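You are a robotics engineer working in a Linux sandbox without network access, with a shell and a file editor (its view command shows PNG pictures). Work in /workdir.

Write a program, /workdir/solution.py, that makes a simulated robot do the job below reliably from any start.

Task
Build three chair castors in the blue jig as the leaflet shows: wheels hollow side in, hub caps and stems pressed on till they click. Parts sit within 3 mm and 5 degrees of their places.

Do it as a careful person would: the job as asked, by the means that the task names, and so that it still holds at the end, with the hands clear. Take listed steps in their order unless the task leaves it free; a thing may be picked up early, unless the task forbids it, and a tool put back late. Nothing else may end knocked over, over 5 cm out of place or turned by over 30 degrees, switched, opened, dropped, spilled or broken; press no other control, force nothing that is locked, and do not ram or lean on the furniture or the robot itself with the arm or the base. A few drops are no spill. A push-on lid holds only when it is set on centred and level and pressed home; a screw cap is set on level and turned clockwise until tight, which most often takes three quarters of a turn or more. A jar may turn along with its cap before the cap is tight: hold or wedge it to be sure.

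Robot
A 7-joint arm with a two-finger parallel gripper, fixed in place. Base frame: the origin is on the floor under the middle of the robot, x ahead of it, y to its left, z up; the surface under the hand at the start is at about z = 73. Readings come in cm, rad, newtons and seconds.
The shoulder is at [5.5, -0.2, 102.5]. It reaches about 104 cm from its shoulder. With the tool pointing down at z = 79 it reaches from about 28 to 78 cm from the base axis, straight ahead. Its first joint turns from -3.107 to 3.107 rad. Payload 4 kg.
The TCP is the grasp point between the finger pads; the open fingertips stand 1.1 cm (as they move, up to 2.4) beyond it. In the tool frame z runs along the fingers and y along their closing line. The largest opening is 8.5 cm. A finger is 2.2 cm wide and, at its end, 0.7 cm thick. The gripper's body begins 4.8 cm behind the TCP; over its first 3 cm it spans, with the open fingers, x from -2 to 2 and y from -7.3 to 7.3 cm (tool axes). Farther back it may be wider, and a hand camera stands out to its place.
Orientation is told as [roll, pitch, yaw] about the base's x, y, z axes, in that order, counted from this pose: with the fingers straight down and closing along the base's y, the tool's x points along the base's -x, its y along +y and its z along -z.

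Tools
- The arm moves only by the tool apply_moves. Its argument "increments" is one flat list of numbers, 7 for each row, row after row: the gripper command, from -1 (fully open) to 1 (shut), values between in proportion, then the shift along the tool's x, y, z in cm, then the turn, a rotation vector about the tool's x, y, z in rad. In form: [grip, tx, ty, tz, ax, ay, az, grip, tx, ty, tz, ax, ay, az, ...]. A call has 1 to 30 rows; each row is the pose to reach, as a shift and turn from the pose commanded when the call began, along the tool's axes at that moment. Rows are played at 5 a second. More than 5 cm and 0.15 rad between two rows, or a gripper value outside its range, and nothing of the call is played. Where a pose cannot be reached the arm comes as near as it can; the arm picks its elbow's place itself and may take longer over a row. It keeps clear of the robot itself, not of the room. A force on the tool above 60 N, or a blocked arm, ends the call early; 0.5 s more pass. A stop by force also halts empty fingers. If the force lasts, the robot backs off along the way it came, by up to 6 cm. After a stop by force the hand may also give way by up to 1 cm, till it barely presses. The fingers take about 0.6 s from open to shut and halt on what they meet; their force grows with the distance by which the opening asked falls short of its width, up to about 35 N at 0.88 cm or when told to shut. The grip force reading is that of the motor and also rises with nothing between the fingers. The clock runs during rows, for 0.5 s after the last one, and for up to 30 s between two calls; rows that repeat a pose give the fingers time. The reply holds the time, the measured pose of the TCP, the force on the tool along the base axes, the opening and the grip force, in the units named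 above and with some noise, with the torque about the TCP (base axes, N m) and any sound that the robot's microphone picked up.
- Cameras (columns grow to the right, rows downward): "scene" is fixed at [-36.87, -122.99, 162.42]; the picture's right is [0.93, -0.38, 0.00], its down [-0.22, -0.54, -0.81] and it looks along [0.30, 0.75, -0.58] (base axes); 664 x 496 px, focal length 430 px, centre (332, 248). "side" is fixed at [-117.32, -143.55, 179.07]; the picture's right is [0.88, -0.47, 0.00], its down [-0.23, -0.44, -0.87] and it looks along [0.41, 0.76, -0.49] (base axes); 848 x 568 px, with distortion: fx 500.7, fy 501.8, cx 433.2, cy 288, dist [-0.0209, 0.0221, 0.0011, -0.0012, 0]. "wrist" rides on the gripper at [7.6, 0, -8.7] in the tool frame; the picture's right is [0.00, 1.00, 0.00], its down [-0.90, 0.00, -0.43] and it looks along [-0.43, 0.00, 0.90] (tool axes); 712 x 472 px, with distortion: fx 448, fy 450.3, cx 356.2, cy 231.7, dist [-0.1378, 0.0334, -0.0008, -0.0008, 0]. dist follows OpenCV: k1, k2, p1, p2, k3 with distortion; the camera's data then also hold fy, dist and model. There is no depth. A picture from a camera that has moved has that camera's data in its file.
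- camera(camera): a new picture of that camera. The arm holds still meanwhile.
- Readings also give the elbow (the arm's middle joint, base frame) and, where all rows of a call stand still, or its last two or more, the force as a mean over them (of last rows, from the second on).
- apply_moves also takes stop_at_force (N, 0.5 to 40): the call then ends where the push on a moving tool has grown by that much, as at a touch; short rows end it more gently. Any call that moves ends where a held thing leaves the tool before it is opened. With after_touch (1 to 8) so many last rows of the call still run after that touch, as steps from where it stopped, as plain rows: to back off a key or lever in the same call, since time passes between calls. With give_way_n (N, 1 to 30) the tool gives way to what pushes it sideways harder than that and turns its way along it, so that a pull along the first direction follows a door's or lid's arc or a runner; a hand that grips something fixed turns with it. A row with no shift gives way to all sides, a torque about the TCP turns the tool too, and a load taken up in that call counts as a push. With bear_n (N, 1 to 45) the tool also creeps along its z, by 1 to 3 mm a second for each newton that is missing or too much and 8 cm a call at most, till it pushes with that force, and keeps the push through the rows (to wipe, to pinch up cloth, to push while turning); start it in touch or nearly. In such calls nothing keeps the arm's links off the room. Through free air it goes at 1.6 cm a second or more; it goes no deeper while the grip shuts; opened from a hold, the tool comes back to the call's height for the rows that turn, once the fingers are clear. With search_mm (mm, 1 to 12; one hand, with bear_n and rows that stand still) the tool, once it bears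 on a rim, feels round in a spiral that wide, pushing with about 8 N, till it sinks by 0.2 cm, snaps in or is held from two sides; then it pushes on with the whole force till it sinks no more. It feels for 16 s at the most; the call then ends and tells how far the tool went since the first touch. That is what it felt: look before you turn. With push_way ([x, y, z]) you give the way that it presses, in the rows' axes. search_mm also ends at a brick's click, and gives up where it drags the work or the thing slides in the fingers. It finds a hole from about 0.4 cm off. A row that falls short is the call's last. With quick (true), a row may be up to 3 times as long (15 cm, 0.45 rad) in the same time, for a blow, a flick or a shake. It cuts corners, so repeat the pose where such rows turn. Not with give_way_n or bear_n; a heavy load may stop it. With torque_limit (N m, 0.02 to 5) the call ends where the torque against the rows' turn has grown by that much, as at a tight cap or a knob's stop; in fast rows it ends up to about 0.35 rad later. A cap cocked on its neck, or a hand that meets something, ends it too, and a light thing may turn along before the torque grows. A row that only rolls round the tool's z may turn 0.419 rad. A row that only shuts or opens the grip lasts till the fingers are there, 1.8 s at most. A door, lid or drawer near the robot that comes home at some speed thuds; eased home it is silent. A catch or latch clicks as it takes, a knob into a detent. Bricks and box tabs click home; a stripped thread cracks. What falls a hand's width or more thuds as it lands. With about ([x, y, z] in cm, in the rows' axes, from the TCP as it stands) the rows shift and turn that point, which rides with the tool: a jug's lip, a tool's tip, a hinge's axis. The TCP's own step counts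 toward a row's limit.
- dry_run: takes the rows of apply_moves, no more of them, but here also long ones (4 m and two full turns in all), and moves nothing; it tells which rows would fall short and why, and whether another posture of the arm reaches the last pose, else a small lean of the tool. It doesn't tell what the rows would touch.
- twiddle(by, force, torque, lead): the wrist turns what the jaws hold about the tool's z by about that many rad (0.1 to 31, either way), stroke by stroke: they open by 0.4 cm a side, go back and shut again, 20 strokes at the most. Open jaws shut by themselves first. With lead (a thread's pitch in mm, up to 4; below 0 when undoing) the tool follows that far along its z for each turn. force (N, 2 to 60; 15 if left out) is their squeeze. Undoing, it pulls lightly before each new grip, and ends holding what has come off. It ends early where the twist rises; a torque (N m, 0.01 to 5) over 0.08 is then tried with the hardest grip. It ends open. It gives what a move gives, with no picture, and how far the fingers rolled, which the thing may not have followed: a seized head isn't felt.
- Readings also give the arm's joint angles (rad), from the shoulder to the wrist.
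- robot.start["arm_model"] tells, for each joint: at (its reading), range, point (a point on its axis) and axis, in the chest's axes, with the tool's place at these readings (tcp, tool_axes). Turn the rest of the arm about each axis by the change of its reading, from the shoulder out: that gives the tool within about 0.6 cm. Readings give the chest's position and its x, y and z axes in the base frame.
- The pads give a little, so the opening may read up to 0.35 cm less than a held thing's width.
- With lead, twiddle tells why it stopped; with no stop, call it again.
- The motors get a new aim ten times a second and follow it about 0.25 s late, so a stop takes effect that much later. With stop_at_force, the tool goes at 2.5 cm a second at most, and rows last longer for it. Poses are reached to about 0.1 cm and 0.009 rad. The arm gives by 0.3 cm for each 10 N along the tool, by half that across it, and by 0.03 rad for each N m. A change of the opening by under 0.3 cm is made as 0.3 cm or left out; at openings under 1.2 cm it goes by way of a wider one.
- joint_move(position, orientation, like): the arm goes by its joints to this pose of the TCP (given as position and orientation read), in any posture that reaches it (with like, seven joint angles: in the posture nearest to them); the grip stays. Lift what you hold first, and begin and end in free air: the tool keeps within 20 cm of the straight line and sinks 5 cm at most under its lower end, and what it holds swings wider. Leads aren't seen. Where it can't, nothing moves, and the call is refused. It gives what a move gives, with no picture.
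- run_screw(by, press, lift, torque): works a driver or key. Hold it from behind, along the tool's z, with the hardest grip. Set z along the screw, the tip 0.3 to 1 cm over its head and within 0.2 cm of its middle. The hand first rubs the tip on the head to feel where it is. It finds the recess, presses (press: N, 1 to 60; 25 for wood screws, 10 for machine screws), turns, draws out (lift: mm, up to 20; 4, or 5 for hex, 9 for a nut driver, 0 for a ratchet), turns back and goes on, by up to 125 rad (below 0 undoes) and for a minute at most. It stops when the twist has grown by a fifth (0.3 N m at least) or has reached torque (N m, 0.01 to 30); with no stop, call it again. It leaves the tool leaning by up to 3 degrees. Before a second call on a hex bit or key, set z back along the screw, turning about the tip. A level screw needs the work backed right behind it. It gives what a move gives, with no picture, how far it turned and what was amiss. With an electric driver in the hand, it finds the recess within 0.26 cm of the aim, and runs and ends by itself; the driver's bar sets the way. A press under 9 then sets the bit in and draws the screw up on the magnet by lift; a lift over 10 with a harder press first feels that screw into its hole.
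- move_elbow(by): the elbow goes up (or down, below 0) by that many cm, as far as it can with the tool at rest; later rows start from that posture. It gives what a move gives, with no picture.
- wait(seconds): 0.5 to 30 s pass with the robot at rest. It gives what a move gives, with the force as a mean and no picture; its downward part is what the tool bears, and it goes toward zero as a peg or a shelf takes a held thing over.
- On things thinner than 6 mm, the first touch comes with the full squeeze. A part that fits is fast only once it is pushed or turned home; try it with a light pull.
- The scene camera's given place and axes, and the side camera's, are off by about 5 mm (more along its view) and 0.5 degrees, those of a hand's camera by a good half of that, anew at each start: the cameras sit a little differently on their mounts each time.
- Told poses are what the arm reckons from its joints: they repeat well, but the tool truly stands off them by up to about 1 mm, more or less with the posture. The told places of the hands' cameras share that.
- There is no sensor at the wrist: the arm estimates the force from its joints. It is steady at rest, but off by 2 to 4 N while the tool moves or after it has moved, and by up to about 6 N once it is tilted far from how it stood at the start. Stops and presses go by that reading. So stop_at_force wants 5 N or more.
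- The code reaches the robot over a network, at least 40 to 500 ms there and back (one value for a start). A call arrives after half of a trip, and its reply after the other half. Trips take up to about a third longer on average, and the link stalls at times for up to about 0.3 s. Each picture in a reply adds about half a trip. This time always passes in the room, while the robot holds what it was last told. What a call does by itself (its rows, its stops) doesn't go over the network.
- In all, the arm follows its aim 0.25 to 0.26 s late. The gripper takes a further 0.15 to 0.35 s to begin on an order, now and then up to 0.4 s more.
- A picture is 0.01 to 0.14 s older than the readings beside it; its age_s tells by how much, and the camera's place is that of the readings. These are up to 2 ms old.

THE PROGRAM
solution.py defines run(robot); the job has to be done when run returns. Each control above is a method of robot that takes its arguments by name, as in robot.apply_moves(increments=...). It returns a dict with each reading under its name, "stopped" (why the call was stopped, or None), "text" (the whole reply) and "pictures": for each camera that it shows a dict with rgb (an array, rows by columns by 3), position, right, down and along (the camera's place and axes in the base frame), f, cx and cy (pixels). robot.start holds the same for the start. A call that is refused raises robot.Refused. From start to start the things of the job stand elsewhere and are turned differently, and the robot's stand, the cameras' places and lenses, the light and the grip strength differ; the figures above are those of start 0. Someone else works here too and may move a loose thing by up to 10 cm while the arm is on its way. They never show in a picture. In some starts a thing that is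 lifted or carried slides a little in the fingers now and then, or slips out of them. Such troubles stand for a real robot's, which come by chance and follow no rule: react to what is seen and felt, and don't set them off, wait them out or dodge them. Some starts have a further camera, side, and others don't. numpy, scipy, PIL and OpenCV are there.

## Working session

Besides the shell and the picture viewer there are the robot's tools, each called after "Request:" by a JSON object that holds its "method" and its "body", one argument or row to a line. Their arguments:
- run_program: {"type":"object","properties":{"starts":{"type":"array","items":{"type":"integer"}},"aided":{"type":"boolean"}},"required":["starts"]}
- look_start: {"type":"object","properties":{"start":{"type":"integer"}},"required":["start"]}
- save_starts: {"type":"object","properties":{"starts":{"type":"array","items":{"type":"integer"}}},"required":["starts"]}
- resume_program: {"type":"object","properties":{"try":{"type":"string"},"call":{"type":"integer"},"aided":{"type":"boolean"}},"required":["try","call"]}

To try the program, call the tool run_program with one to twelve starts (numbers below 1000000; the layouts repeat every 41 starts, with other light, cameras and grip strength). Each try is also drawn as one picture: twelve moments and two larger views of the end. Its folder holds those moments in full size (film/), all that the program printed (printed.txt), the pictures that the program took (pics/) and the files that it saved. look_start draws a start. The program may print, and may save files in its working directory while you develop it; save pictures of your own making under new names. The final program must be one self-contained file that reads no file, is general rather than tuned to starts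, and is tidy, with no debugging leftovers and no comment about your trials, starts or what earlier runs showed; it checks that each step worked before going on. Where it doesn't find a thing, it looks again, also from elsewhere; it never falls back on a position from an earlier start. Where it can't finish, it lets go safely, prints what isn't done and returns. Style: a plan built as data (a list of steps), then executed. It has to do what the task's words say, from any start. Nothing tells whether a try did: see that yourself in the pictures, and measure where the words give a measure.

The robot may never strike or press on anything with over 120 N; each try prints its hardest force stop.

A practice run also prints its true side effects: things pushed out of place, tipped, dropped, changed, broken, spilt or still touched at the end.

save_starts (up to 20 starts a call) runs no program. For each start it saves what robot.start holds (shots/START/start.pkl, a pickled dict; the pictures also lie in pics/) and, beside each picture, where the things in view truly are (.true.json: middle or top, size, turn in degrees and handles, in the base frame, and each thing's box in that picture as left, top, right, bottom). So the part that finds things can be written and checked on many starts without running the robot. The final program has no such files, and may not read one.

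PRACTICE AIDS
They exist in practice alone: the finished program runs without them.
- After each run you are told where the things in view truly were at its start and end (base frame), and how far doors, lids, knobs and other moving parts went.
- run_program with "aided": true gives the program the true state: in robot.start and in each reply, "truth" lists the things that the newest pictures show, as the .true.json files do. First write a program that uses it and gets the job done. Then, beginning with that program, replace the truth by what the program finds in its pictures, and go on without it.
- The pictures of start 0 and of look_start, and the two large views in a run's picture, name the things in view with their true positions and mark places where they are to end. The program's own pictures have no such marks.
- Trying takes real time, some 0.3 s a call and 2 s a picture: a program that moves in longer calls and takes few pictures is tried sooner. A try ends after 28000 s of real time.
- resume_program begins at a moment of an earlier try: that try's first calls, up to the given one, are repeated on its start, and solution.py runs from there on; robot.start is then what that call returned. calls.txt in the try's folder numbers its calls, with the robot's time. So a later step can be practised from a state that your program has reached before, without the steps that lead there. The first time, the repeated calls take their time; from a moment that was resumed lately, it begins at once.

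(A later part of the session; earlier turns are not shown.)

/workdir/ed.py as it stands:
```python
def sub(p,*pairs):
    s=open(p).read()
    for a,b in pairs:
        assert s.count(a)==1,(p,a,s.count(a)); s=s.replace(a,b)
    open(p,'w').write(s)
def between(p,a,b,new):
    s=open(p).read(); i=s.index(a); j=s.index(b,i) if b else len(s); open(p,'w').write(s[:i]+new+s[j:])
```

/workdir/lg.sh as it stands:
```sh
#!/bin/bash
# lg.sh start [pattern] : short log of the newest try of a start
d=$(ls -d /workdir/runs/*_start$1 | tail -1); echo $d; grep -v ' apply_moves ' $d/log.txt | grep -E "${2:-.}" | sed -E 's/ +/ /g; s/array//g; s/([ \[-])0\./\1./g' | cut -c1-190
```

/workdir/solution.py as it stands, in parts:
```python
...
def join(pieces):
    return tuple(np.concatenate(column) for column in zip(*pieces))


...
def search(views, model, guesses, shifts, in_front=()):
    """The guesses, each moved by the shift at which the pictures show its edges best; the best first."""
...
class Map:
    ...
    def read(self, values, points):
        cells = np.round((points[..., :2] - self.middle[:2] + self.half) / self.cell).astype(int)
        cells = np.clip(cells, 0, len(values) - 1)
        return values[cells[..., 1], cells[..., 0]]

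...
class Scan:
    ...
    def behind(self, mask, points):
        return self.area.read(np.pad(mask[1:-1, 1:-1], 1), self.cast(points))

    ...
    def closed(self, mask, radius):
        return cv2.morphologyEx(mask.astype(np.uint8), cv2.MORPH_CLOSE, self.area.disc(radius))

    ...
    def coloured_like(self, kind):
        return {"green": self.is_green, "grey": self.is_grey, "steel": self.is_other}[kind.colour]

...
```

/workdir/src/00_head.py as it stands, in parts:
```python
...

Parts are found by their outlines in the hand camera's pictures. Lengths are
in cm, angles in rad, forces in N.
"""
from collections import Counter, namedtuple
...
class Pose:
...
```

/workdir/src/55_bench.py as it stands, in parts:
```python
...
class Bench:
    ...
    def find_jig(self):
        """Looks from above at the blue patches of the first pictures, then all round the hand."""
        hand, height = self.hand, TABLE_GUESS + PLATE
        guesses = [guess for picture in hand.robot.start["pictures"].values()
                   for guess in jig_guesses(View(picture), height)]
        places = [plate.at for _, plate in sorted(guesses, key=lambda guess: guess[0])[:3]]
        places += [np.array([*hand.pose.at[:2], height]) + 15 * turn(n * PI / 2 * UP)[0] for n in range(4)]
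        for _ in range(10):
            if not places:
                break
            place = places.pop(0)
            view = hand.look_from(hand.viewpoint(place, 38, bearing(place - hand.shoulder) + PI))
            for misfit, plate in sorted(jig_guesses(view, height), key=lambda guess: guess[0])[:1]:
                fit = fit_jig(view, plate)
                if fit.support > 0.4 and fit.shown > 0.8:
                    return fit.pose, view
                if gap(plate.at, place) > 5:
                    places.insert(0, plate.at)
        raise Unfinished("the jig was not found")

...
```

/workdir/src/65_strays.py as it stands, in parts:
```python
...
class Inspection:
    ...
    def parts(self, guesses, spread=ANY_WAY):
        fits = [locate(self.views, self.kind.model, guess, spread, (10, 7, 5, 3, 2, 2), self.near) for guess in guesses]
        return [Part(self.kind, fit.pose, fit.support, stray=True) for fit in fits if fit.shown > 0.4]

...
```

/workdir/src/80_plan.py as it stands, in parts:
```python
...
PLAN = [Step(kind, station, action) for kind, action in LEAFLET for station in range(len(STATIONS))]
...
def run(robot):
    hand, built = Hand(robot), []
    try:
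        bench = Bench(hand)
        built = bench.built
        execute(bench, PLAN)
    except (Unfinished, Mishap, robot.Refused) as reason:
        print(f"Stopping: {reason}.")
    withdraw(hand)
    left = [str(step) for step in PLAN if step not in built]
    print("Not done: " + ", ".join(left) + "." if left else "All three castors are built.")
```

Request:
{"method": "run_program", "body": {
  "starts": [258,299,254,255,256,257,259,260,261,262,263,264]
}}

```text
start 258: the program ran to its end; ended at 650 s after 322 calls; force stops 0; side effects: none; picture: runs/045_start258/film.png
truly, at the start (base frame, cm): 
truly, at the end (base frame, cm): axle pin middle [31.5, -58.3, 76.7], turned -84.0 degrees; castor wheel middle [31.5, -58.4, 75.1], turned -133.0 degrees; castor wheel middle [37.5, -52.4, 78.0], turned -120.0 degrees; castor body middle [30.3, -57.6, 76.6], turned -135.0 degrees; axle pin middle [43.6, -46.3, 76.7], turned 145.0 degrees; castor wheel middle [43.6, -46.3, 75.1], turned -51.0 degrees; castor wheel middle [31.5, -58.4, 78.0], turned -135.0 degrees; castor body middle [36.3, -51.6, 76.6], turned -135.0 degrees; axle pin middle [37.5, -52.4, 76.7], turned 145.0 degrees; castor wheel middle [37.5, -52.4, 75.1], turned 82.0 degrees; castor wheel middle [43.6, -46.3, 78.0], turned 84.0 degrees; castor body middle [42.3, -45.5, 76.6], turned -134.0 degrees; hub cap middle [43.6, -46.3, 79.5], turned 101.0 degrees; castor stem middle [26.2, -55.7, 76.6], turned -135.0 degrees; hub cap middle [31.5, -58.3, 79.5], turned 166.0 degrees; castor stem middle [38.2, -43.7, 76.6], turned -134.0 degrees
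All three castors are built.
cpu 25

start 299: the program ran to its end; ended at 683 s after 352 calls; force stops 0; side effects: none; picture: runs/045_start299/film.png
truly, at the start (base frame, cm): 
truly, at the end (base frame, cm): axle pin middle [31.5, -58.3, 76.7], turned -71.0 degrees; castor wheel middle [37.5, -52.4, 75.1], turned -144.0 degrees; castor wheel middle [31.5, -58.3, 78.0], turned -118.0 degrees; castor body middle [30.3, -57.6, 76.6], turned -135.0 degrees; axle pin middle [43.6, -46.3, 76.7], turned 56.0 degrees; castor wheel middle [43.6, -46.3, 75.1], turned -52.0 degrees; castor wheel middle [37.5, -52.4, 78.0], turned -135.0 degrees; castor body middle [36.3, -51.6, 76.6], turned -135.0 degrees; axle pin middle [37.5, -52.3, 76.7], turned 143.0 degrees; castor wheel middle [31.5, -58.4, 75.1], turned 79.0 degrees; castor wheel middle [43.6, -46.3, 78.0], turned 85.0 degrees; castor body middle [42.3, -45.6, 76.6], turned -135.0 degrees; hub cap middle [43.6, -46.3, 79.5], turned 102.0 degrees; castor stem middle [26.2, -55.7, 76.6], turned -135.0 degrees; hub cap middle [31.5, -58.3, 79.5], turned 168.0 degrees; castor stem middle [32.2, -49.7, 76.6], turned -135.0 degrees
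At the body of castor 3: the body is no longer between the fingers.
All three castors are built.
cpu 34

start 254: the program ran to its end; ended at 626 s after 333 calls; force stops 0; side effects: none; picture: runs/045_start254/film.png
truly, at the start (base frame, cm): 
truly, at the end (base frame, cm): axle pin middle [48.5, -7.0, 76.7], turned 143.0 degrees; castor wheel middle [48.6, -7.0, 75.1], turned -138.0 degrees; castor wheel middle [48.5, -7.0, 78.0], turned -84.0 degrees; castor body middle [47.1, -15.8, 76.6], turned -90.0 degrees; axle pin middle [48.5, -24.0, 76.7], turned 164.0 degrees; castor wheel middle [48.5, -24.0, 75.1], turned -129.0 degrees; castor wheel middle [48.5, -15.5, 78.0], turned -90.0 degrees; castor body middle [47.1, -7.3, 76.6], turned -90.0 degrees; axle pin middle [48.5, -15.5, 76.7], turned 19.0 degrees; castor wheel middle [48.6, -15.5, 75.1], turned -84.0 degrees; castor wheel middle [48.5, -23.9, 78.0], turned -61.0 degrees; castor body middle [47.1, -24.3, 76.6], turned -90.0 degrees; hub cap middle [48.5, -15.5, 79.5], turned -118.0 degrees; castor stem middle [42.9, -8.9, 76.6], turned -90.0 degrees; hub cap middle [48.5, -24.0, 79.5], turned 58.0 degrees; castor stem middle [42.9, -17.4, 76.6], turned -90.0 degrees
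All three castors are built.
cpu 34

start 255: the program ran to its end; ended at 596 s after 327 calls; force stops 0; side effects: none; picture: runs/045_start255/film.png
truly, at the start (base frame, cm): 
truly, at the end (base frame, cm): axle pin middle [20.9, -47.8, 76.7], turned 11.0 degrees; castor wheel middle [26.9, -41.7, 75.1], turned 81.0 degrees; castor wheel middle [32.9, -35.7, 78.0], turned -98.0 degrees; castor body middle [19.7, -47.0, 76.6], turned -136.0 degrees; axle pin middle [32.9, -35.8, 76.7], turned -105.0 degrees; castor wheel middle [20.9, -47.8, 75.1], turned -137.0 degrees; castor wheel middle [26.9, -41.7, 78.0], turned 173.0 degrees; castor body middle [31.7, -35.0, 76.6], turned -135.0 degrees; axle pin middle [26.9, -41.7, 76.7], turned -71.0 degrees; castor wheel middle [32.9, -35.8, 75.1], turned 119.0 degrees; castor wheel middle [20.9, -47.8, 78.0], turned -147.0 degrees; castor body middle [25.7, -40.9, 76.6], turned -135.0 degrees; hub cap middle [32.9, -35.8, 79.5], turned -73.0 degrees; castor stem middle [21.6, -39.1, 76.6], turned -135.0 degrees; hub cap middle [20.9, -47.8, 79.5], turned 67.0 degrees; castor stem middle [27.6, -33.1, 76.6], turned -135.0 degrees
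At the body of castor 2: the body is no longer between the fingers.
All three castors are built.
cpu 40

start 256: the program ran to its end; ended at 616 s after 334 calls; force stops 0; side effects: none; picture: runs/045_start256/film.png
truly, at the start (base frame, cm): 
truly, at the end (base frame, cm): axle pin middle [53.5, -17.0, 76.7], turned 26.0 degrees; castor wheel middle [53.6, -34.0, 75.1], turned 96.0 degrees; castor wheel middle [53.5, -17.0, 78.0], turned -81.0 degrees; castor body middle [52.1, -34.3, 76.6], turned -90.0 degrees; axle pin middle [53.5, -25.5, 76.7], turned -44.0 degrees; castor wheel middle [53.5, -25.5, 75.1], turned 90.0 degrees; castor wheel middle [53.5, -33.9, 78.0], turned -90.0 degrees; castor body middle [52.1, -25.8, 76.6], turned -90.0 degrees; axle pin middle [53.6, -34.0, 76.7], turned -170.0 degrees; castor wheel middle [53.5, -17.0, 75.1], turned -132.0 degrees; castor wheel middle [53.5, -25.5, 78.0], turned -85.0 degrees; castor body middle [52.1, -17.3, 76.6], turned -89.0 degrees; hub cap middle [53.5, -17.0, 79.5], turned -52.0 degrees; castor stem middle [47.9, -27.4, 76.6], turned -90.0 degrees; hub cap middle [53.6, -34.0, 79.5], turned -43.0 degrees; castor stem middle [47.9, -35.9, 76.6], turned -90.0 degrees
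All three castors are built.
cpu 32

start 257: the program ran to its end; ended at 637 s after 323 calls; force stops 0; side effects: none; picture: runs/045_start257/film.png
truly, at the start (base frame, cm): 
truly, at the end (base frame, cm): axle pin middle [48.5, -25.5, 76.7], turned -103.0 degrees; castor wheel middle [48.6, -17.0, 75.1], turned 113.0 degrees; castor wheel middle [48.6, -17.0, 78.0], turned -86.0 degrees; castor body middle [47.1, -34.3, 76.6], turned -90.0 degrees; axle pin middle [48.5, -34.0, 76.7], turned 56.0 degrees; castor wheel middle [48.6, -25.5, 75.1], turned -164.0 degrees; castor wheel middle [48.5, -25.5, 78.0], turned -74.0 degrees; castor body middle [47.1, -25.8, 76.6], turned -90.0 degrees; axle pin middle [48.5, -17.0, 76.7], turned -58.0 degrees; castor wheel middle [48.6, -34.0, 75.1], turned 84.0 degrees; castor wheel middle [48.5, -34.0, 78.0], turned -90.0 degrees; castor body middle [47.1, -17.3, 76.6], turned -90.0 degrees; hub cap middle [48.5, -34.0, 79.5], turned -54.0 degrees; castor stem middle [42.9, -18.9, 76.6], turned -90.0 degrees; hub cap middle [48.5, -17.0, 79.5], turned 40.0 degrees; castor stem middle [42.9, -35.9, 76.6], turned -90.0 degrees
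All three castors are built.
cpu 36

start 259: the program ran to its end; ended at 582 s after 328 calls; force stops 0; side effects: none; picture: runs/045_start259/film.png
truly, at the start (base frame, cm): 
truly, at the end (base frame, cm): axle pin middle [36.5, -46.3, 76.7], turned 56.0 degrees; castor wheel middle [30.5, -52.3, 75.1], turned 132.0 degrees; castor wheel middle [36.5, -46.3, 78.0], turned -130.0 degrees; castor body middle [29.2, -51.5, 76.6], turned -135.0 degrees; axle pin middle [30.5, -52.3, 76.7], turned 138.0 degrees; castor wheel middle [36.5, -46.3, 75.1], turned -165.0 degrees; castor wheel middle [30.4, -52.3, 78.0], turned -135.0 degrees; castor body middle [35.3, -45.6, 76.6], turned -135.0 degrees; axle pin middle [24.4, -58.4, 76.7], turned -148.0 degrees; castor wheel middle [24.4, -58.4, 75.1], turned -91.0 degrees; castor wheel middle [24.5, -58.4, 78.0], turned -90.0 degrees; castor body middle [23.2, -57.6, 76.6], turned -135.0 degrees; hub cap middle [30.5, -52.3, 79.5], turned -71.0 degrees; castor stem middle [25.1, -49.7, 76.6], turned -135.0 degrees; hub cap middle [24.4, -58.4, 79.5], turned 85.0 degrees; castor stem middle [31.2, -43.7, 76.6], turned -135.0 degrees
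All three castors are built.
cpu 33

start 260: the program ran to its end; ended at 913 s after 452 calls; force stops 0; side effects: none; picture: runs/045_start260/film.png
truly, at the start (base frame, cm): 
truly, at the end (base frame, cm): axle pin middle [32.9, -42.8, 76.7], turned 32.0 degrees; castor wheel middle [32.9, -42.8, 75.1], turned -162.0 degrees; castor wheel middle [32.9, -42.8, 78.0], turned -119.0 degrees; castor body middle [31.7, -42.0, 76.6], turned -135.0 degrees; axle pin middle [20.9, -54.8, 76.7], turned 141.0 degrees; castor wheel middle [26.9, -48.8, 75.1], turned -83.0 degrees; castor wheel middle [26.9, -48.8, 78.0], turned -114.0 degrees; castor body middle [19.7, -54.1, 76.6], turned -135.0 degrees; axle pin middle [26.9, -48.8, 76.7], turned 34.0 degrees; castor wheel middle [20.9, -54.8, 75.1], turned -166.0 degrees; castor wheel middle [20.9, -54.8, 78.0], turned -124.0 degrees; castor body middle [25.7, -48.0, 76.6], turned -135.0 degrees; hub cap middle [20.9, -54.8, 79.5], turned 96.0 degrees; castor stem middle [27.6, -40.1, 76.6], turned -135.0 degrees; hub cap middle [26.9, -48.8, 79.5], turned 127.0 degrees; castor stem middle [15.5, -52.2, 76.6], turned -135.0 degrees
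At the axle of castor 1: the axle slipped out.
At the axle of castor 1: the axle slipped out.
All three castors are built.
cpu 69

start 261: the program ran to its end; ended at 719 s after 332 calls; force stops 0; side effects: none; picture: runs/045_start261/film.png
truly, at the start (base frame, cm): 
truly, at the end (base frame, cm): axle pin middle [48.5, -15.5, 76.7], turned 33.0 degrees; castor wheel middle [48.6, -15.5, 75.1], turned -150.0 degrees; castor wheel middle [48.5, -6.9, 78.0], turned -58.0 degrees; castor body middle [47.1, -7.3, 76.6], turned -90.0 degrees; axle pin middle [48.5, -7.0, 76.7], turned -27.0 degrees; castor wheel middle [48.5, -24.0, 75.1], turned 126.0 degrees; castor wheel middle [48.6, -24.0, 78.0], turned -106.0 degrees; castor body middle [47.1, -24.3, 76.6], turned -90.0 degrees; axle pin middle [48.5, -24.0, 76.7], turned 120.0 degrees; castor wheel middle [48.5, -7.0, 75.1], turned -97.0 degrees; castor wheel middle [48.5, -15.5, 78.0], turned -89.0 degrees; castor body middle [47.1, -15.8, 76.6], turned -90.0 degrees; hub cap middle [48.5, -7.0, 79.5], turned 141.0 degrees; castor stem middle [42.9, -17.4, 76.6], turned -90.0 degrees; hub cap middle [48.5, -15.5, 79.5], turned 63.0 degrees; castor stem middle [42.9, -8.9, 76.6], turned -90.0 degrees
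All three castors are built.
cpu 32

start 262: the program ran to its end; ended at 694 s after 333 calls; force stops 0; side effects: none; picture: runs/045_start262/film.png
truly, at the start (base frame, cm): 
truly, at the end (base frame, cm): axle pin middle [58.5, -20.5, 76.7], turned 71.0 degrees; castor wheel middle [58.5, -20.5, 75.1], turned -72.0 degrees; castor wheel middle [58.6, -11.9, 78.0], turned -66.0 degrees; castor body middle [57.1, -20.8, 76.6], turned -90.0 degrees; axle pin middle [58.5, -12.0, 76.7], turned -33.0 degrees; castor wheel middle [58.6, -29.0, 75.1], turned -86.0 degrees; castor wheel middle [58.6, -20.5, 78.0], turned -71.0 degrees; castor body middle [57.1, -12.3, 76.6], turned -90.0 degrees; axle pin middle [58.5, -29.0, 76.7], turned 145.0 degrees; castor wheel middle [58.6, -12.0, 75.1], turned -4.0 degrees; castor wheel middle [58.5, -29.0, 78.0], turned -63.0 degrees; castor body middle [57.1, -29.3, 76.6], turned -90.0 degrees; hub cap middle [58.5, -20.5, 79.5], turned -18.0 degrees; castor stem middle [52.9, -13.9, 76.6], turned -90.0 degrees; hub cap middle [58.5, -29.0, 79.5], turned -34.0 degrees; castor stem middle [52.9, -30.9, 76.6], turned -90.0 degrees
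At the body of castor 1: the body is no longer between the fingers.
All three castors are built.
cpu 80

start 263: the program ran to its end; ended at 587 s after 327 calls; force stops 0; side effects: none; picture: runs/045_start263/film.png
truly, at the start (base frame, cm): 
truly, at the end (base frame, cm): axle pin middle [48.5, -25.5, 76.7], turned 133.0 degrees; castor wheel middle [48.5, -25.5, 75.1], turned 178.0 degrees; castor wheel middle [48.5, -25.5, 78.0], turned -56.0 degrees; castor body middle [47.1, -34.4, 76.6], turned -90.0 degrees; axle pin middle [48.6, -34.0, 76.7], turned -79.0 degrees; castor wheel middle [48.5, -34.1, 75.1], turned 21.0 degrees; castor wheel middle [48.6, -17.0, 78.0], turned -42.0 degrees; castor body middle [47.1, -25.8, 76.6], turned -90.0 degrees; axle pin middle [48.6, -17.0, 76.7], turned -101.0 degrees; castor wheel middle [48.5, -17.0, 75.1], turned 33.0 degrees; castor wheel middle [48.6, -34.0, 78.0], turned -76.0 degrees; castor body middle [47.1, -17.3, 76.6], turned -90.0 degrees; hub cap middle [48.6, -17.0, 79.5], turned -100.0 degrees; castor stem middle [42.9, -18.9, 76.6], turned -90.0 degrees; hub cap middle [48.5, -25.5, 79.5], turned 12.0 degrees; castor stem middle [42.9, -35.9, 76.6], turned -90.0 degrees
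All three castors are built.
cpu 33

start 264: the program ran to its end; ended at 583 s after 310 calls; force stops 0; side effects: none; picture: runs/045_start264/film.png
truly, at the start (base frame, cm): 
truly, at the end (base frame, cm): axle pin middle [43.6, -30.5, 76.7], turned -169.0 degrees; castor wheel middle [43.5, -22.0, 75.1], turned -77.0 degrees; castor wheel middle [43.6, -22.0, 78.0], turned -75.0 degrees; castor body middle [42.1, -22.3, 76.6], turned -90.0 degrees; axle pin middle [43.5, -22.0, 76.7], turned -25.0 degrees; castor wheel middle [43.5, -39.0, 75.1], turned 36.0 degrees; castor wheel middle [43.6, -39.0, 78.0], turned -80.0 degrees; castor body middle [42.1, -30.8, 76.6], turned -90.0 degrees; axle pin middle [43.5, -39.0, 76.7], turned 73.0 degrees; castor wheel middle [43.6, -30.5, 75.1], turned 163.0 degrees; castor wheel middle [43.6, -30.5, 78.0], turned -63.0 degrees; castor body middle [42.1, -39.3, 76.6], turned -91.0 degrees; hub cap middle [43.5, -39.0, 79.5], turned 167.0 degrees; castor stem middle [37.9, -32.4, 76.6], turned -90.0 degrees; hub cap middle [43.6, -30.5, 79.5], turned -135.0 degrees; castor stem middle [37.9, -40.9, 76.6], turned -91.0 degrees
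All three castors are built.
cpu 33
```

```bash
cd /workdir; ls runs | tail -3; grep -c "past_hood" solution.py; for s in 258 299; do ./lg.sh $s | grep -A3 -E 'above body.* 4.8 24' | grep -E 'shut' | cut -c1-60; done; ./lg.sh 262 | grep -v -e move_elbow -e 'TEXT out of' | grep -B2 -A10 MISHAP | cut -c1-130; ./lg.sh 260 | grep -E 'MISHAP|found|aside|turn ' | cut -c1-120
```

```text
045_start263
045_start264
045_start299
2
#120 shut 4.6 [-.073 .035 -.07 ]
#143 shut 4.6 [.035 .01 .01 ]
#121 shut 4.61 [-.051 .008 -.053]
#174 shut 4.61 [-.031 .008 -.018]
#107 cheapest the body .85
#109 down [ .076 -.046 . ] .02 1.0 [.034 .041 .037]
#109 MISHAP the body is no longer between the fingers
#123 examine body [17.516 4.956 -.2 ] 3
#123 found body (([18.441, 5.709, -.16 ]), 0, np.float64(0.0), .69)
#123 cheapest the body 1.34
#126 above body of castor 1 4.8 8 (([.034, .014, . ]), .74)
#126 cheapest the body 1.34
#128 down [-.021 .011 . ] .6 .92 [.025 .006 .058]
#129 shut 4.64 [-.059 -.02 .051]
#129 cheapest the seat .53
#131 held [ . .016 -.025] [-.002 -.007 .012] .67 | [-.005 .006 -.019] [-.002 -.03 -.003] .75 |
#131 jig [-.003 .01 -.034] .91 .46
#37 MISHAP the axle slipped out
#53 found axle (([7.344, 1.132, .07 ]), 99, np.float64(0.0), .77)
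#60 MISHAP the axle slipped out
#76 found axle (([ .023, -8.487, -.214]), 0, np.float64(0.73), .86)
#76 turn .8 0 -.0
#83 aside [ -2.053 -21.246 5.461] 0 0
#102 found axle (([ -2.072, -21.29 , -.95 ]), 0, np.float64(0.0), .7)
#130 turn .8 0 -.0
#137 aside [11.208 -1.808 1.439] 2 97
#157 found axle (([ -5.748, -14.943, -.95 ]), 0, np.float64(0.0), .27)
#172 found axle (([11.891, 1.22 , .051]), 98, np.float64(0.03), .79)
#172 turn .8 45 .0
#180 aside [11.73 2.69 2.515] 45 9
#201 found axle (([11.998, 1.504, -.95 ]), 0, np.float64(0.0), .81)
```

```bash
cd /workdir; cp -r src src_old5; cat > final.py <<'E'
"""solution.py = src/*.py without the log lines"""
import glob,re,ast,builtins
src='\n\n'.join(open(f).read().rstrip('\n')+'\n' for f in sorted(glob.glob('src/*.py')))
src=''.join(l for l in src.splitlines(True) if not re.match(r'\s*log\(',l))
open('solution.py','w').write(src); t=ast.parse(src); L=src.splitlines(); print(len(L),'lines')
for i,l in enumerate(L,1):
    if len(l)>120 or l!=l.rstrip(): print('long',i,len(l),l.strip()[:150])
loads={n.id for n in ast.walk(t) if isinstance(n,ast.Name) and isinstance(n.ctx,ast.Load)}|{n.attr for n in ast.walk(t) if isinstance(n,ast.Attribute) and isinstance(n.ctx,ast.Load)}
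defs={n.name for n in ast.walk(t) if isinstance(n,(ast.FunctionDef,ast.ClassDef))}|{n.id for n in ast.walk(t) if isinstance(n,ast.Name) and isinstance(n.ctx,ast.Store)}|{n.attr for n in ast.walk(t) if isinstance(n,ast.Attribute) and isinstance(n.ctx,ast.Store)}|{(a.asname or a.name) for n in ast.walk(t) if isinstance(n,(ast.Import,ast.ImportFrom)) for a in n.names}
print('unused',sorted(d for d in defs-loads if not d.startswith('_')))
for f in ast.walk(t):
    if isinstance(f,ast.FunctionDef):
        ld={n.id for n in ast.walk(f) if isinstance(n,ast.Name) and isinstance(n.ctx,ast.Load)}
        st={n.id for n in ast.walk(f) if isinstance(n,ast.Name) and isinstance(n.ctx,ast.Store)}|{a.arg for a in f.args.args}
        if st-ld-{'_','self'}: print('local unused',f.name,st-ld-{'_','self'})
args={a.arg for n in ast.walk(t) if isinstance(n,ast.arguments) for a in n.args+n.kwonlyargs+[x for x in (n.vararg,n.kwarg) if x]}|{n.name for n in ast.walk(t) if isinstance(n,ast.ExceptHandler) and n.name}
print('undefined',{n.id for n in ast.walk(t) if isinstance(n,ast.Name)}-defs-args-set(dir(builtins)))
E
python final.py; python -m pyflakes solution.py 2>&1 | head -5
```

```text
2098 lines
long 1476 123 return search(self.views, model, [Pose(point - axes @ kind.middle, axes) for axes in turns], shifts, self.near)
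long 1517 121 return self.parts(search(self.views, kind.model, poses, np.outer(np.arange(-0.5, 0.6, 0.1), way), self.near)[:3])
long 1523 122 seen = np.array([scan.behind(scan.closed(scan.coloured_like(self.kind), 0.6), points) for scan in self.scans]) > 0
long 1688 127 cost += min((left + 0.5 * abs(angle - tilt) for tilt, left in kind.restings if abs(angle - tilt) < 0.8), default=9)
long 1991 122 """Sees to it that the parts still wanted are known, that the next one stands ready, and that none lies at the jig."""
unused ['misfit', 'run']
local unused own_edges {'eye'}
local unused own_edges {'eye'}
local unused own_edges {'eye'}
local unused find_jig {'misfit'}
local unused scan {'unseen'}
undefined set()
python3.13: No module named pyflakes
```

```bash
cd /workdir; cat > p_.py <<'E'
from ed import *
sub('src/00_head.py',('''Parts are found by their outlines in the hand camera's pictures. Lengths are
in cm, angles in rad, forces in N.
''','''The plan (PLAN, near the end) is a list of steps, one for each part. Parts are
found by their outlines in the hand camera's pictures, measured again in the
hand, fitted by touch and checked in their seats. One that slips out or is moved
is looked for and set upright. Lengths are in cm, angles in rad, forces in N.
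'''))
sub('src/55_bench.py',("for misfit, plate in sorted(","for _, plate in sorted("))
sub('src/65_strays.py',
('''            return search(self.views, model, [Pose(point - axes @ kind.middle, axes) for axes in turns], shifts, self.near)
''','''            poses = [Pose(point - axes @ kind.middle, axes) for axes in turns]
            return search(self.views, model, poses, shifts, self.near)
'''),
('''        return self.parts(search(self.views, kind.model, poses, np.outer(np.arange(-0.5, 0.6, 0.1), way), self.near)[:3])
''','''        shifts = np.outer(np.arange(-0.5, 0.6, 0.1), way)
        return self.parts(search(self.views, kind.model, poses, shifts, self.near)[:3])
'''),
('''        seen = np.array([scan.behind(scan.closed(scan.coloured_like(self.kind), 0.6), points) for scan in self.scans]) > 0
''','''        seen = np.array([scan.behind(scan.closed(scan.coloured_like(self.kind), 0.6), points) > 0
                         for scan in self.scans])
'''))
sub('src/67_turn.py',('''            cost += min((left + 0.5 * abs(angle - tilt) for tilt, left in kind.restings if abs(angle - tilt) < 0.8), default=9)
''','''            cost += min((left + 0.5 * abs(angle - tilt) for tilt, left in kind.restings if abs(angle - tilt) < 0.8),
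                        default=9)
'''))
sub('src/80_plan.py',('''"""Sees to it that the parts still wanted are known, that the next one stands ready, and that none lies at the jig."""''','''"""Sees to it that the parts still wanted are known, the next one stands ready, and none lies at the jig."""'''),
('''    except (Unfinished, Mishap, robot.Refused) as reason:
''','''    except Exception as reason:  # whatever it is, the hand lets go and withdraws
'''))
E
python p_.py; python final.py; grep -n -i -E 'log\(|open\(|pickle|truth|start [0-9]|trial|run [0-9]|debug|import ' solution.py; grep -n '#' solution.py | grep -v -- '-----' | cut -c1-130; python -c "import solution; print(len(solution.PLAN), [str(s) for s in solution.PLAN[:4]])"; rm -rf __pycache__
```

```text
2104 lines
unused ['run']
local unused own_edges {'eye'}
local unused own_edges {'eye'}
local unused own_edges {'eye'}
local unused scan {'unseen'}
undefined set()
8:from collections import Counter, namedtuple
9:from contextlib import suppress
10:from dataclasses import dataclass
11:from functools import cache, cached_property
12:from itertools import chain, islice, product
14:import cv2
15:import numpy as np
16:from scipy.spatial.transform import Rotation
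794:        tint = np.log(cv2.GaussianBlur(view.colours(points), (0, 0), 1.0) / table_colour).astype(np.float32)
843:        return bool(np.median(np.abs(np.log(rim / inside))) > 0.2)
102:# A model is a list of shapes. A shape gives points on the edges that a camera
103:# may see (with their tangents), tells which points it hides from that camera,
104:# and how far points are from it.
264:# The jig's origin is the middle pocket, level with the plate's top; x points
265:# from the cradles to the pockets. A part's origin is on its axis, at its
266:# underside; a stem's is on its axis at the front of its collar.
347:# Behind the fingers: their linkage, the gripper's body and its plug, the two cameras and the wrist.
374:# A way to hold a part: the point between the fingertips in the part's axes,
375:# the hand's yaw against the part's (None for any), the width there, how much
376:# less it is liked than the best, and the hand's leans at which it is firm.
379:# A way to take a stray part at all: a point between the pads, the closing
380:# line, the width there, and a cost.
437:REST_TILT = 0.12  # of an axle or a stem that lies on the table
593:# A model in a picture: place(x) is its pose in the base frame and camera(x)
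594:# the camera's, for the unknowns x; the things in front may hide some of it.
1128:# Where the camera looks (in the jig's axes), from how high, and toward which side.
1282:# A choice: its own cost, the tool poses that it needs room for, the opening
1283:# there, and a part that the fingers may touch.
1442:# A part that has slipped out or was moved is looked for by its colour and
1443:# measured from several sides.
1658:# A part that lies wrongly is taken with the hand leaning one way and put down
1659:# in a free place with it leaning the other, as often as needed.
2100:    except Exception as reason:  # whatever it is, the hand lets go and withdraws
18 ['axle of castor 1', 'axle of castor 2', 'axle of castor 3', 'lower wheel of castor 1']
```

Request:
{"method": "run_program", "body": {
  "starts": [20,21,22,23,24,25,26,27,28,29,30]
}}

```text
start 20: the program ran to its end; ended at 613 s after 325 calls; force stops 0; side effects: none; picture: runs/046_start20/film.png
truly, at the start (base frame, cm): 
truly, at the end (base frame, cm): axle pin middle [43.5, -34.0, 76.7], turned -21.0 degrees; castor wheel middle [43.5, -17.0, 75.1], turned 164.0 degrees; castor wheel middle [43.5, -17.0, 78.0], turned -95.0 degrees; castor body middle [42.1, -34.3, 76.6], turned -90.0 degrees; axle pin middle [43.5, -17.0, 76.7], turned -61.0 degrees; castor wheel middle [43.5, -34.0, 75.1], turned -132.0 degrees; castor wheel middle [43.6, -25.4, 78.0], turned -60.0 degrees; castor body middle [42.1, -17.3, 76.6], turned -90.0 degrees; axle pin middle [43.6, -25.5, 76.7], turned 145.0 degrees; castor wheel middle [43.6, -25.4, 75.1], turned -16.0 degrees; castor wheel middle [43.6, -34.0, 78.0], turned -74.0 degrees; castor body middle [42.1, -25.8, 76.6], turned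 -89.0 degrees; hub cap middle [43.5, -34.0, 79.5], turned 102.0 degrees; castor stem middle [38.0, -27.5, 76.6], turned -89.0 degrees; hub cap middle [43.6, -25.4, 79.5], turned 167.0 degrees; castor stem middle [37.9, -35.9, 76.6], turned -90.0 degrees
All three castors are built.

start 21: the program ran to its end; ended at 567 s after 320 calls; force stops 0; side effects: none; picture: runs/046_start21/film.png
truly, at the start (base frame, cm): 
truly, at the end (base frame, cm): axle pin middle [24.5, -58.3, 76.7], turned -59.0 degrees; castor wheel middle [36.5, -46.3, 75.1], turned -144.0 degrees; castor wheel middle [36.5, -46.3, 78.0], turned -111.0 degrees; castor body middle [29.2, -51.5, 76.6], turned -135.0 degrees; axle pin middle [30.5, -52.3, 76.7], turned 131.0 degrees; castor wheel middle [30.5, -52.3, 75.1], turned 67.0 degrees; castor wheel middle [30.5, -52.3, 78.0], turned -92.0 degrees; castor body middle [23.2, -57.5, 76.6], turned -135.0 degrees; axle pin middle [36.5, -46.3, 76.7], turned 41.0 degrees; castor wheel middle [24.5, -58.3, 75.1], turned 149.0 degrees; castor wheel middle [24.4, -58.3, 78.0], turned -127.0 degrees; castor body middle [35.2, -45.5, 76.6], turned -134.0 degrees; hub cap middle [24.5, -58.3, 79.5], turned -138.0 degrees; castor stem middle [25.1, -49.7, 76.6], turned -135.0 degrees; hub cap middle [36.5, -46.3, 79.6], turned 41.0 degrees; castor stem middle [31.1, -43.7, 76.6], turned -134.0 degrees
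All three castors are built.

start 22: the program ran to its end; ended at 632 s after 311 calls; force stops 0; side effects: none; picture: runs/046_start22/film.png
truly, at the start (base frame, cm): 
truly, at the end (base frame, cm): axle pin middle [48.5, -15.5, 76.7], turned 157.0 degrees; castor wheel middle [48.5, -15.5, 75.1], turned 119.0 degrees; castor wheel middle [48.6, -7.0, 78.0], turned -90.0 degrees; castor body middle [47.1, -7.3, 76.6], turned -90.0 degrees; axle pin middle [48.5, -7.0, 76.7], turned 161.0 degrees; castor wheel middle [48.6, -24.0, 75.1], turned -105.0 degrees; castor wheel middle [48.6, -24.0, 78.0], turned -78.0 degrees; castor body middle [47.1, -24.3, 76.6], turned -90.0 degrees; axle pin middle [48.5, -24.0, 76.7], turned 75.0 degrees; castor wheel middle [48.6, -7.0, 75.1], turned -179.0 degrees; castor wheel middle [48.5, -15.5, 78.0], turned -82.0 degrees; castor body middle [47.1, -15.8, 76.6], turned -90.0 degrees; hub cap middle [48.5, -24.0, 79.5], turned 6.0 degrees; castor stem middle [42.9, -25.9, 76.6], turned -90.0 degrees; hub cap middle [48.5, -15.5, 79.5], turned 113.0 degrees; castor stem middle [42.9, -17.4, 76.6], turned -90.0 degrees
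All three castors are built.

start 23: the program ran to its end; ended at 555 s after 318 calls; force stops 0; side effects: none; picture: runs/046_start23/film.png
truly, at the start (base frame, cm): 
truly, at the end (base frame, cm): axle pin middle [17.4, -51.3, 76.7], turned 11.0 degrees; castor wheel middle [23.4, -45.3, 75.1], turned -20.0 degrees; castor wheel middle [29.4, -39.2, 78.0], turned -118.0 degrees; castor body middle [16.2, -50.5, 76.6], turned -135.0 degrees; axle pin middle [29.4, -39.3, 76.7], turned -19.0 degrees; castor wheel middle [17.4, -51.3, 75.1], turned -7.0 degrees; castor wheel middle [23.4, -45.2, 78.0], turned -145.0 degrees; castor body middle [22.2, -44.5, 76.6], turned -135.0 degrees; axle pin middle [23.4, -45.3, 76.7], turned 17.0 degrees; castor wheel middle [29.4, -39.3, 75.1], turned -10.0 degrees; castor wheel middle [17.4, -51.3, 78.0], turned -118.0 degrees; castor body middle [28.2, -38.5, 76.6], turned -135.0 degrees; hub cap middle [29.4, -39.3, 79.5], turned -120.0 degrees; castor stem middle [18.1, -42.6, 76.6], turned -135.0 degrees; hub cap middle [23.4, -45.3, 79.5], turned -143.0 degrees; castor stem middle [24.1, -36.6, 76.6], turned -135.0 degrees
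All three castors are built.

start 24: the program ran to its end; ended at 685 s after 333 calls; force stops 0; side effects: none; picture: runs/046_start24/film.png
truly, at the start (base frame, cm): 
truly, at the end (base frame, cm): axle pin middle [43.5, -24.0, 76.7], turned -25.0 degrees; castor wheel middle [43.5, -15.5, 75.1], turned -141.0 degrees; castor wheel middle [43.5, -6.9, 78.0], turned -37.0 degrees; castor body middle [42.1, -15.8, 76.6], turned -90.0 degrees; axle pin middle [43.6, -7.0, 76.7], turned 33.0 degrees; castor wheel middle [43.6, -6.9, 75.1], turned -160.0 degrees; castor wheel middle [43.5, -24.0, 78.0], turned -80.0 degrees; castor body middle [42.1, -7.3, 76.6], turned -90.0 degrees; axle pin middle [43.5, -15.5, 76.7], turned -91.0 degrees; castor wheel middle [43.5, -24.0, 75.1], turned 105.0 degrees; castor wheel middle [43.5, -15.5, 78.0], turned -90.0 degrees; castor body middle [42.1, -24.3, 76.6], turned -90.0 degrees; hub cap middle [43.6, -7.0, 79.5], turned 155.0 degrees; castor stem middle [37.9, -8.9, 76.6], turned -90.0 degrees; hub cap middle [43.5, -24.0, 79.5], turned 58.0 degrees; castor stem middle [37.9, -25.9, 76.6], turned -90.0 degrees
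At the lower wheel of castor 1: the lower wheel slipped out.
All three castors are built.

start 25: the program ran to its end; ended at 619 s after 327 calls; force stops 0; side effects: none; picture: runs/046_start25/film.png
truly, at the start (base frame, cm): 
truly, at the end (base frame, cm): axle pin middle [58.5, -34.0, 76.7], turned 64.0 degrees; castor wheel middle [58.6, -17.0, 75.1], turned 19.0 degrees; castor wheel middle [58.6, -17.0, 78.0], turned -69.0 degrees; castor body middle [57.1, -17.3, 76.6], turned -90.0 degrees; axle pin middle [58.5, -17.0, 76.7], turned 134.0 degrees; castor wheel middle [58.6, -25.5, 75.1], turned -85.0 degrees; castor wheel middle [58.5, -25.5, 78.0], turned -74.0 degrees; castor body middle [57.1, -34.3, 76.6], turned -90.0 degrees; axle pin middle [58.5, -25.5, 76.7], turned -161.0 degrees; castor wheel middle [58.5, -34.0, 75.1], turned 103.0 degrees; castor wheel middle [58.5, -33.9, 78.0], turned -59.0 degrees; castor body middle [57.1, -25.8, 76.6], turned -89.0 degrees; hub cap middle [58.5, -34.0, 79.5], turned 55.0 degrees; castor stem middle [52.9, -18.9, 76.6], turned -90.0 degrees; hub cap middle [58.5, -25.5, 79.5], turned -85.0 degrees; castor stem middle [52.9, -35.9, 76.6], turned -90.0 degrees
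All three castors are built.

start 26: the program ran to its end; ended at 545 s after 310 calls; force stops 0; side effects: none; picture: runs/046_start26/film.png
truly, at the start (base frame, cm): 
truly, at the end (base frame, cm): axle pin middle [58.6, -34.0, 76.7], turned 169.0 degrees; castor wheel middle [58.5, -25.5, 75.1], turned 154.0 degrees; castor wheel middle [58.6, -16.9, 78.0], turned -50.0 degrees; castor body middle [57.1, -25.8, 76.6], turned -89.0 degrees; axle pin middle [58.5, -17.0, 76.7], turned -8.0 degrees; castor wheel middle [58.6, -17.0, 75.1], turned 132.0 degrees; castor wheel middle [58.5, -25.5, 78.0], turned -63.0 degrees; castor body middle [57.1, -17.3, 76.6], turned -90.0 degrees; axle pin middle [58.5, -25.5, 76.7], turned 139.0 degrees; castor wheel middle [58.6, -34.0, 75.1], turned -122.0 degrees; castor wheel middle [58.6, -34.0, 78.0], turned -85.0 degrees; castor body middle [57.1, -34.3, 76.6], turned -90.0 degrees; hub cap middle [58.6, -34.0, 79.5], turned -106.0 degrees; castor stem middle [52.9, -18.9, 76.6], turned -90.0 degrees; hub cap middle [58.5, -17.0, 79.5], turned 18.0 degrees; castor stem middle [52.9, -35.9, 76.6], turned -90.0 degrees
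All three castors are built.

start 27: the program ran to its end; ended at 600 s after 329 calls; force stops 0; side effects: none; picture: runs/046_start27/film.png
truly, at the start (base frame, cm): 
truly, at the end (base frame, cm): axle pin middle [48.5, -39.0, 76.7], turned 109.0 degrees; castor wheel middle [48.5, -22.0, 75.1], turned -104.0 degrees; castor wheel middle [48.5, -22.0, 78.0], turned -64.0 degrees; castor body middle [47.1, -30.8, 76.6], turned -90.0 degrees; axle pin middle [48.5, -30.5, 76.7], turned 132.0 degrees; castor wheel middle [48.6, -39.0, 75.1], turned -58.0 degrees; castor wheel middle [48.5, -38.9, 78.0], turned -30.0 degrees; castor body middle [47.1, -22.3, 76.6], turned -90.0 degrees; axle pin middle [48.5, -22.0, 76.7], turned -109.0 degrees; castor wheel middle [48.5, -30.5, 75.1], turned -127.0 degrees; castor wheel middle [48.5, -30.4, 78.0], turned 10.0 degrees; castor body middle [47.1, -39.3, 76.6], turned -90.0 degrees; hub cap middle [48.5, -39.0, 79.5], turned -6.0 degrees; castor stem middle [42.9, -23.9, 76.6], turned -90.0 degrees; hub cap middle [48.5, -30.5, 79.5], turned -45.0 degrees; castor stem middle [42.9, -40.9, 76.6], turned -90.0 degrees
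All three castors are built.

start 28: the program ran to its end; ended at 639 s after 355 calls; force stops 0; side effects: none; picture: runs/046_start28/film.png
truly, at the start (base frame, cm): 
truly, at the end (base frame, cm): axle pin middle [40.0, -49.8, 76.7], turned -22.0 degrees; castor wheel middle [40.0, -49.9, 75.1], turned -26.0 degrees; castor wheel middle [40.0, -49.9, 78.0], turned -132.0 degrees; castor body middle [38.8, -49.1, 76.6], turned -135.0 degrees; axle pin middle [34.0, -55.9, 76.7], turned 19.0 degrees; castor wheel middle [34.0, -55.9, 75.1], turned 173.0 degrees; castor wheel middle [28.0, -61.9, 78.0], turned -124.0 degrees; castor body middle [32.8, -55.1, 76.6], turned -135.0 degrees; axle pin middle [28.0, -61.9, 76.7], turned 41.0 degrees; castor wheel middle [28.0, -61.9, 75.1], turned -164.0 degrees; castor wheel middle [34.0, -55.9, 78.0], turned -144.0 degrees; castor body middle [26.7, -61.1, 76.6], turned -135.0 degrees; hub cap middle [28.0, -61.9, 79.5], turned 137.0 degrees; castor stem middle [22.6, -59.3, 76.6], turned -135.0 degrees; hub cap middle [40.0, -49.8, 79.5], turned -107.0 degrees; castor stem middle [28.7, -53.2, 76.6], turned -135.0 degrees
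At the upper wheel of castor 1: the upper wheel is no longer between the fingers.
All three castors are built.

start 29: the program ran to its end; ended at 658 s after 353 calls; force stops 0; side effects: none; picture: runs/046_start29/film.png
truly, at the start (base frame, cm): 
truly, at the end (base frame, cm): axle pin middle [48.5, -22.0, 76.7], turned -170.0 degrees; castor wheel middle [48.5, -22.0, 75.1], turned 81.0 degrees; castor wheel middle [48.6, -21.9, 78.0], turned -55.0 degrees; castor body middle [47.1, -39.3, 76.6], turned -91.0 degrees; axle pin middle [48.5, -39.0, 76.7], turned -57.0 degrees; castor wheel middle [48.6, -30.4, 75.1], turned 45.0 degrees; castor wheel middle [48.5, -30.5, 78.0], turned -46.0 degrees; castor body middle [47.1, -30.8, 76.6], turned -90.0 degrees; axle pin middle [48.5, -30.5, 76.7], turned -35.0 degrees; castor wheel middle [48.6, -39.0, 75.1], turned 148.0 degrees; castor wheel middle [48.6, -39.0, 78.0], turned -92.0 degrees; castor body middle [47.1, -22.3, 76.6], turned -90.0 degrees; hub cap middle [48.5, -30.5, 79.5], turned 22.0 degrees; castor stem middle [42.9, -23.9, 76.6], turned -90.0 degrees; hub cap middle [48.6, -39.0, 79.5], turned -30.0 degrees; castor stem middle [42.9, -40.8, 76.6], turned -91.0 degrees
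At the body of castor 3: the body is no longer between the fingers.
All three castors are built.

start 30: the program ran to its end; ended at 659 s after 327 calls; force stops 0; side effects: none; picture: runs/046_start30/film.png
truly, at the start (base frame, cm): 
truly, at the end (base frame, cm): axle pin middle [53.5, -17.0, 76.7], turned -103.0 degrees; castor wheel middle [53.5, -34.0, 75.1], turned 174.0 degrees; castor wheel middle [53.5, -25.5, 78.0], turned -87.0 degrees; castor body middle [52.1, -25.8, 76.6], turned -90.0 degrees; axle pin middle [53.5, -25.5, 76.7], turned -138.0 degrees; castor wheel middle [53.6, -17.0, 75.1], turned -69.0 degrees; castor wheel middle [53.6, -17.0, 78.0], turned -60.0 degrees; castor body middle [52.1, -34.3, 76.6], turned -90.0 degrees; axle pin middle [53.5, -34.0, 76.7], turned -155.0 degrees; castor wheel middle [53.5, -25.5, 75.1], turned -70.0 degrees; castor wheel middle [53.6, -34.0, 78.0], turned -91.0 degrees; castor body middle [52.1, -17.3, 76.6], turned -90.0 degrees; hub cap middle [53.5, -25.5, 79.5], turned -86.0 degrees; castor stem middle [47.9, -27.4, 76.6], turned -90.0 degrees; hub cap middle [53.5, -34.0, 79.5], turned -73.0 degrees; castor stem middle [47.9, -35.9, 76.6], turned -90.0 degrees
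All three castors are built.
```

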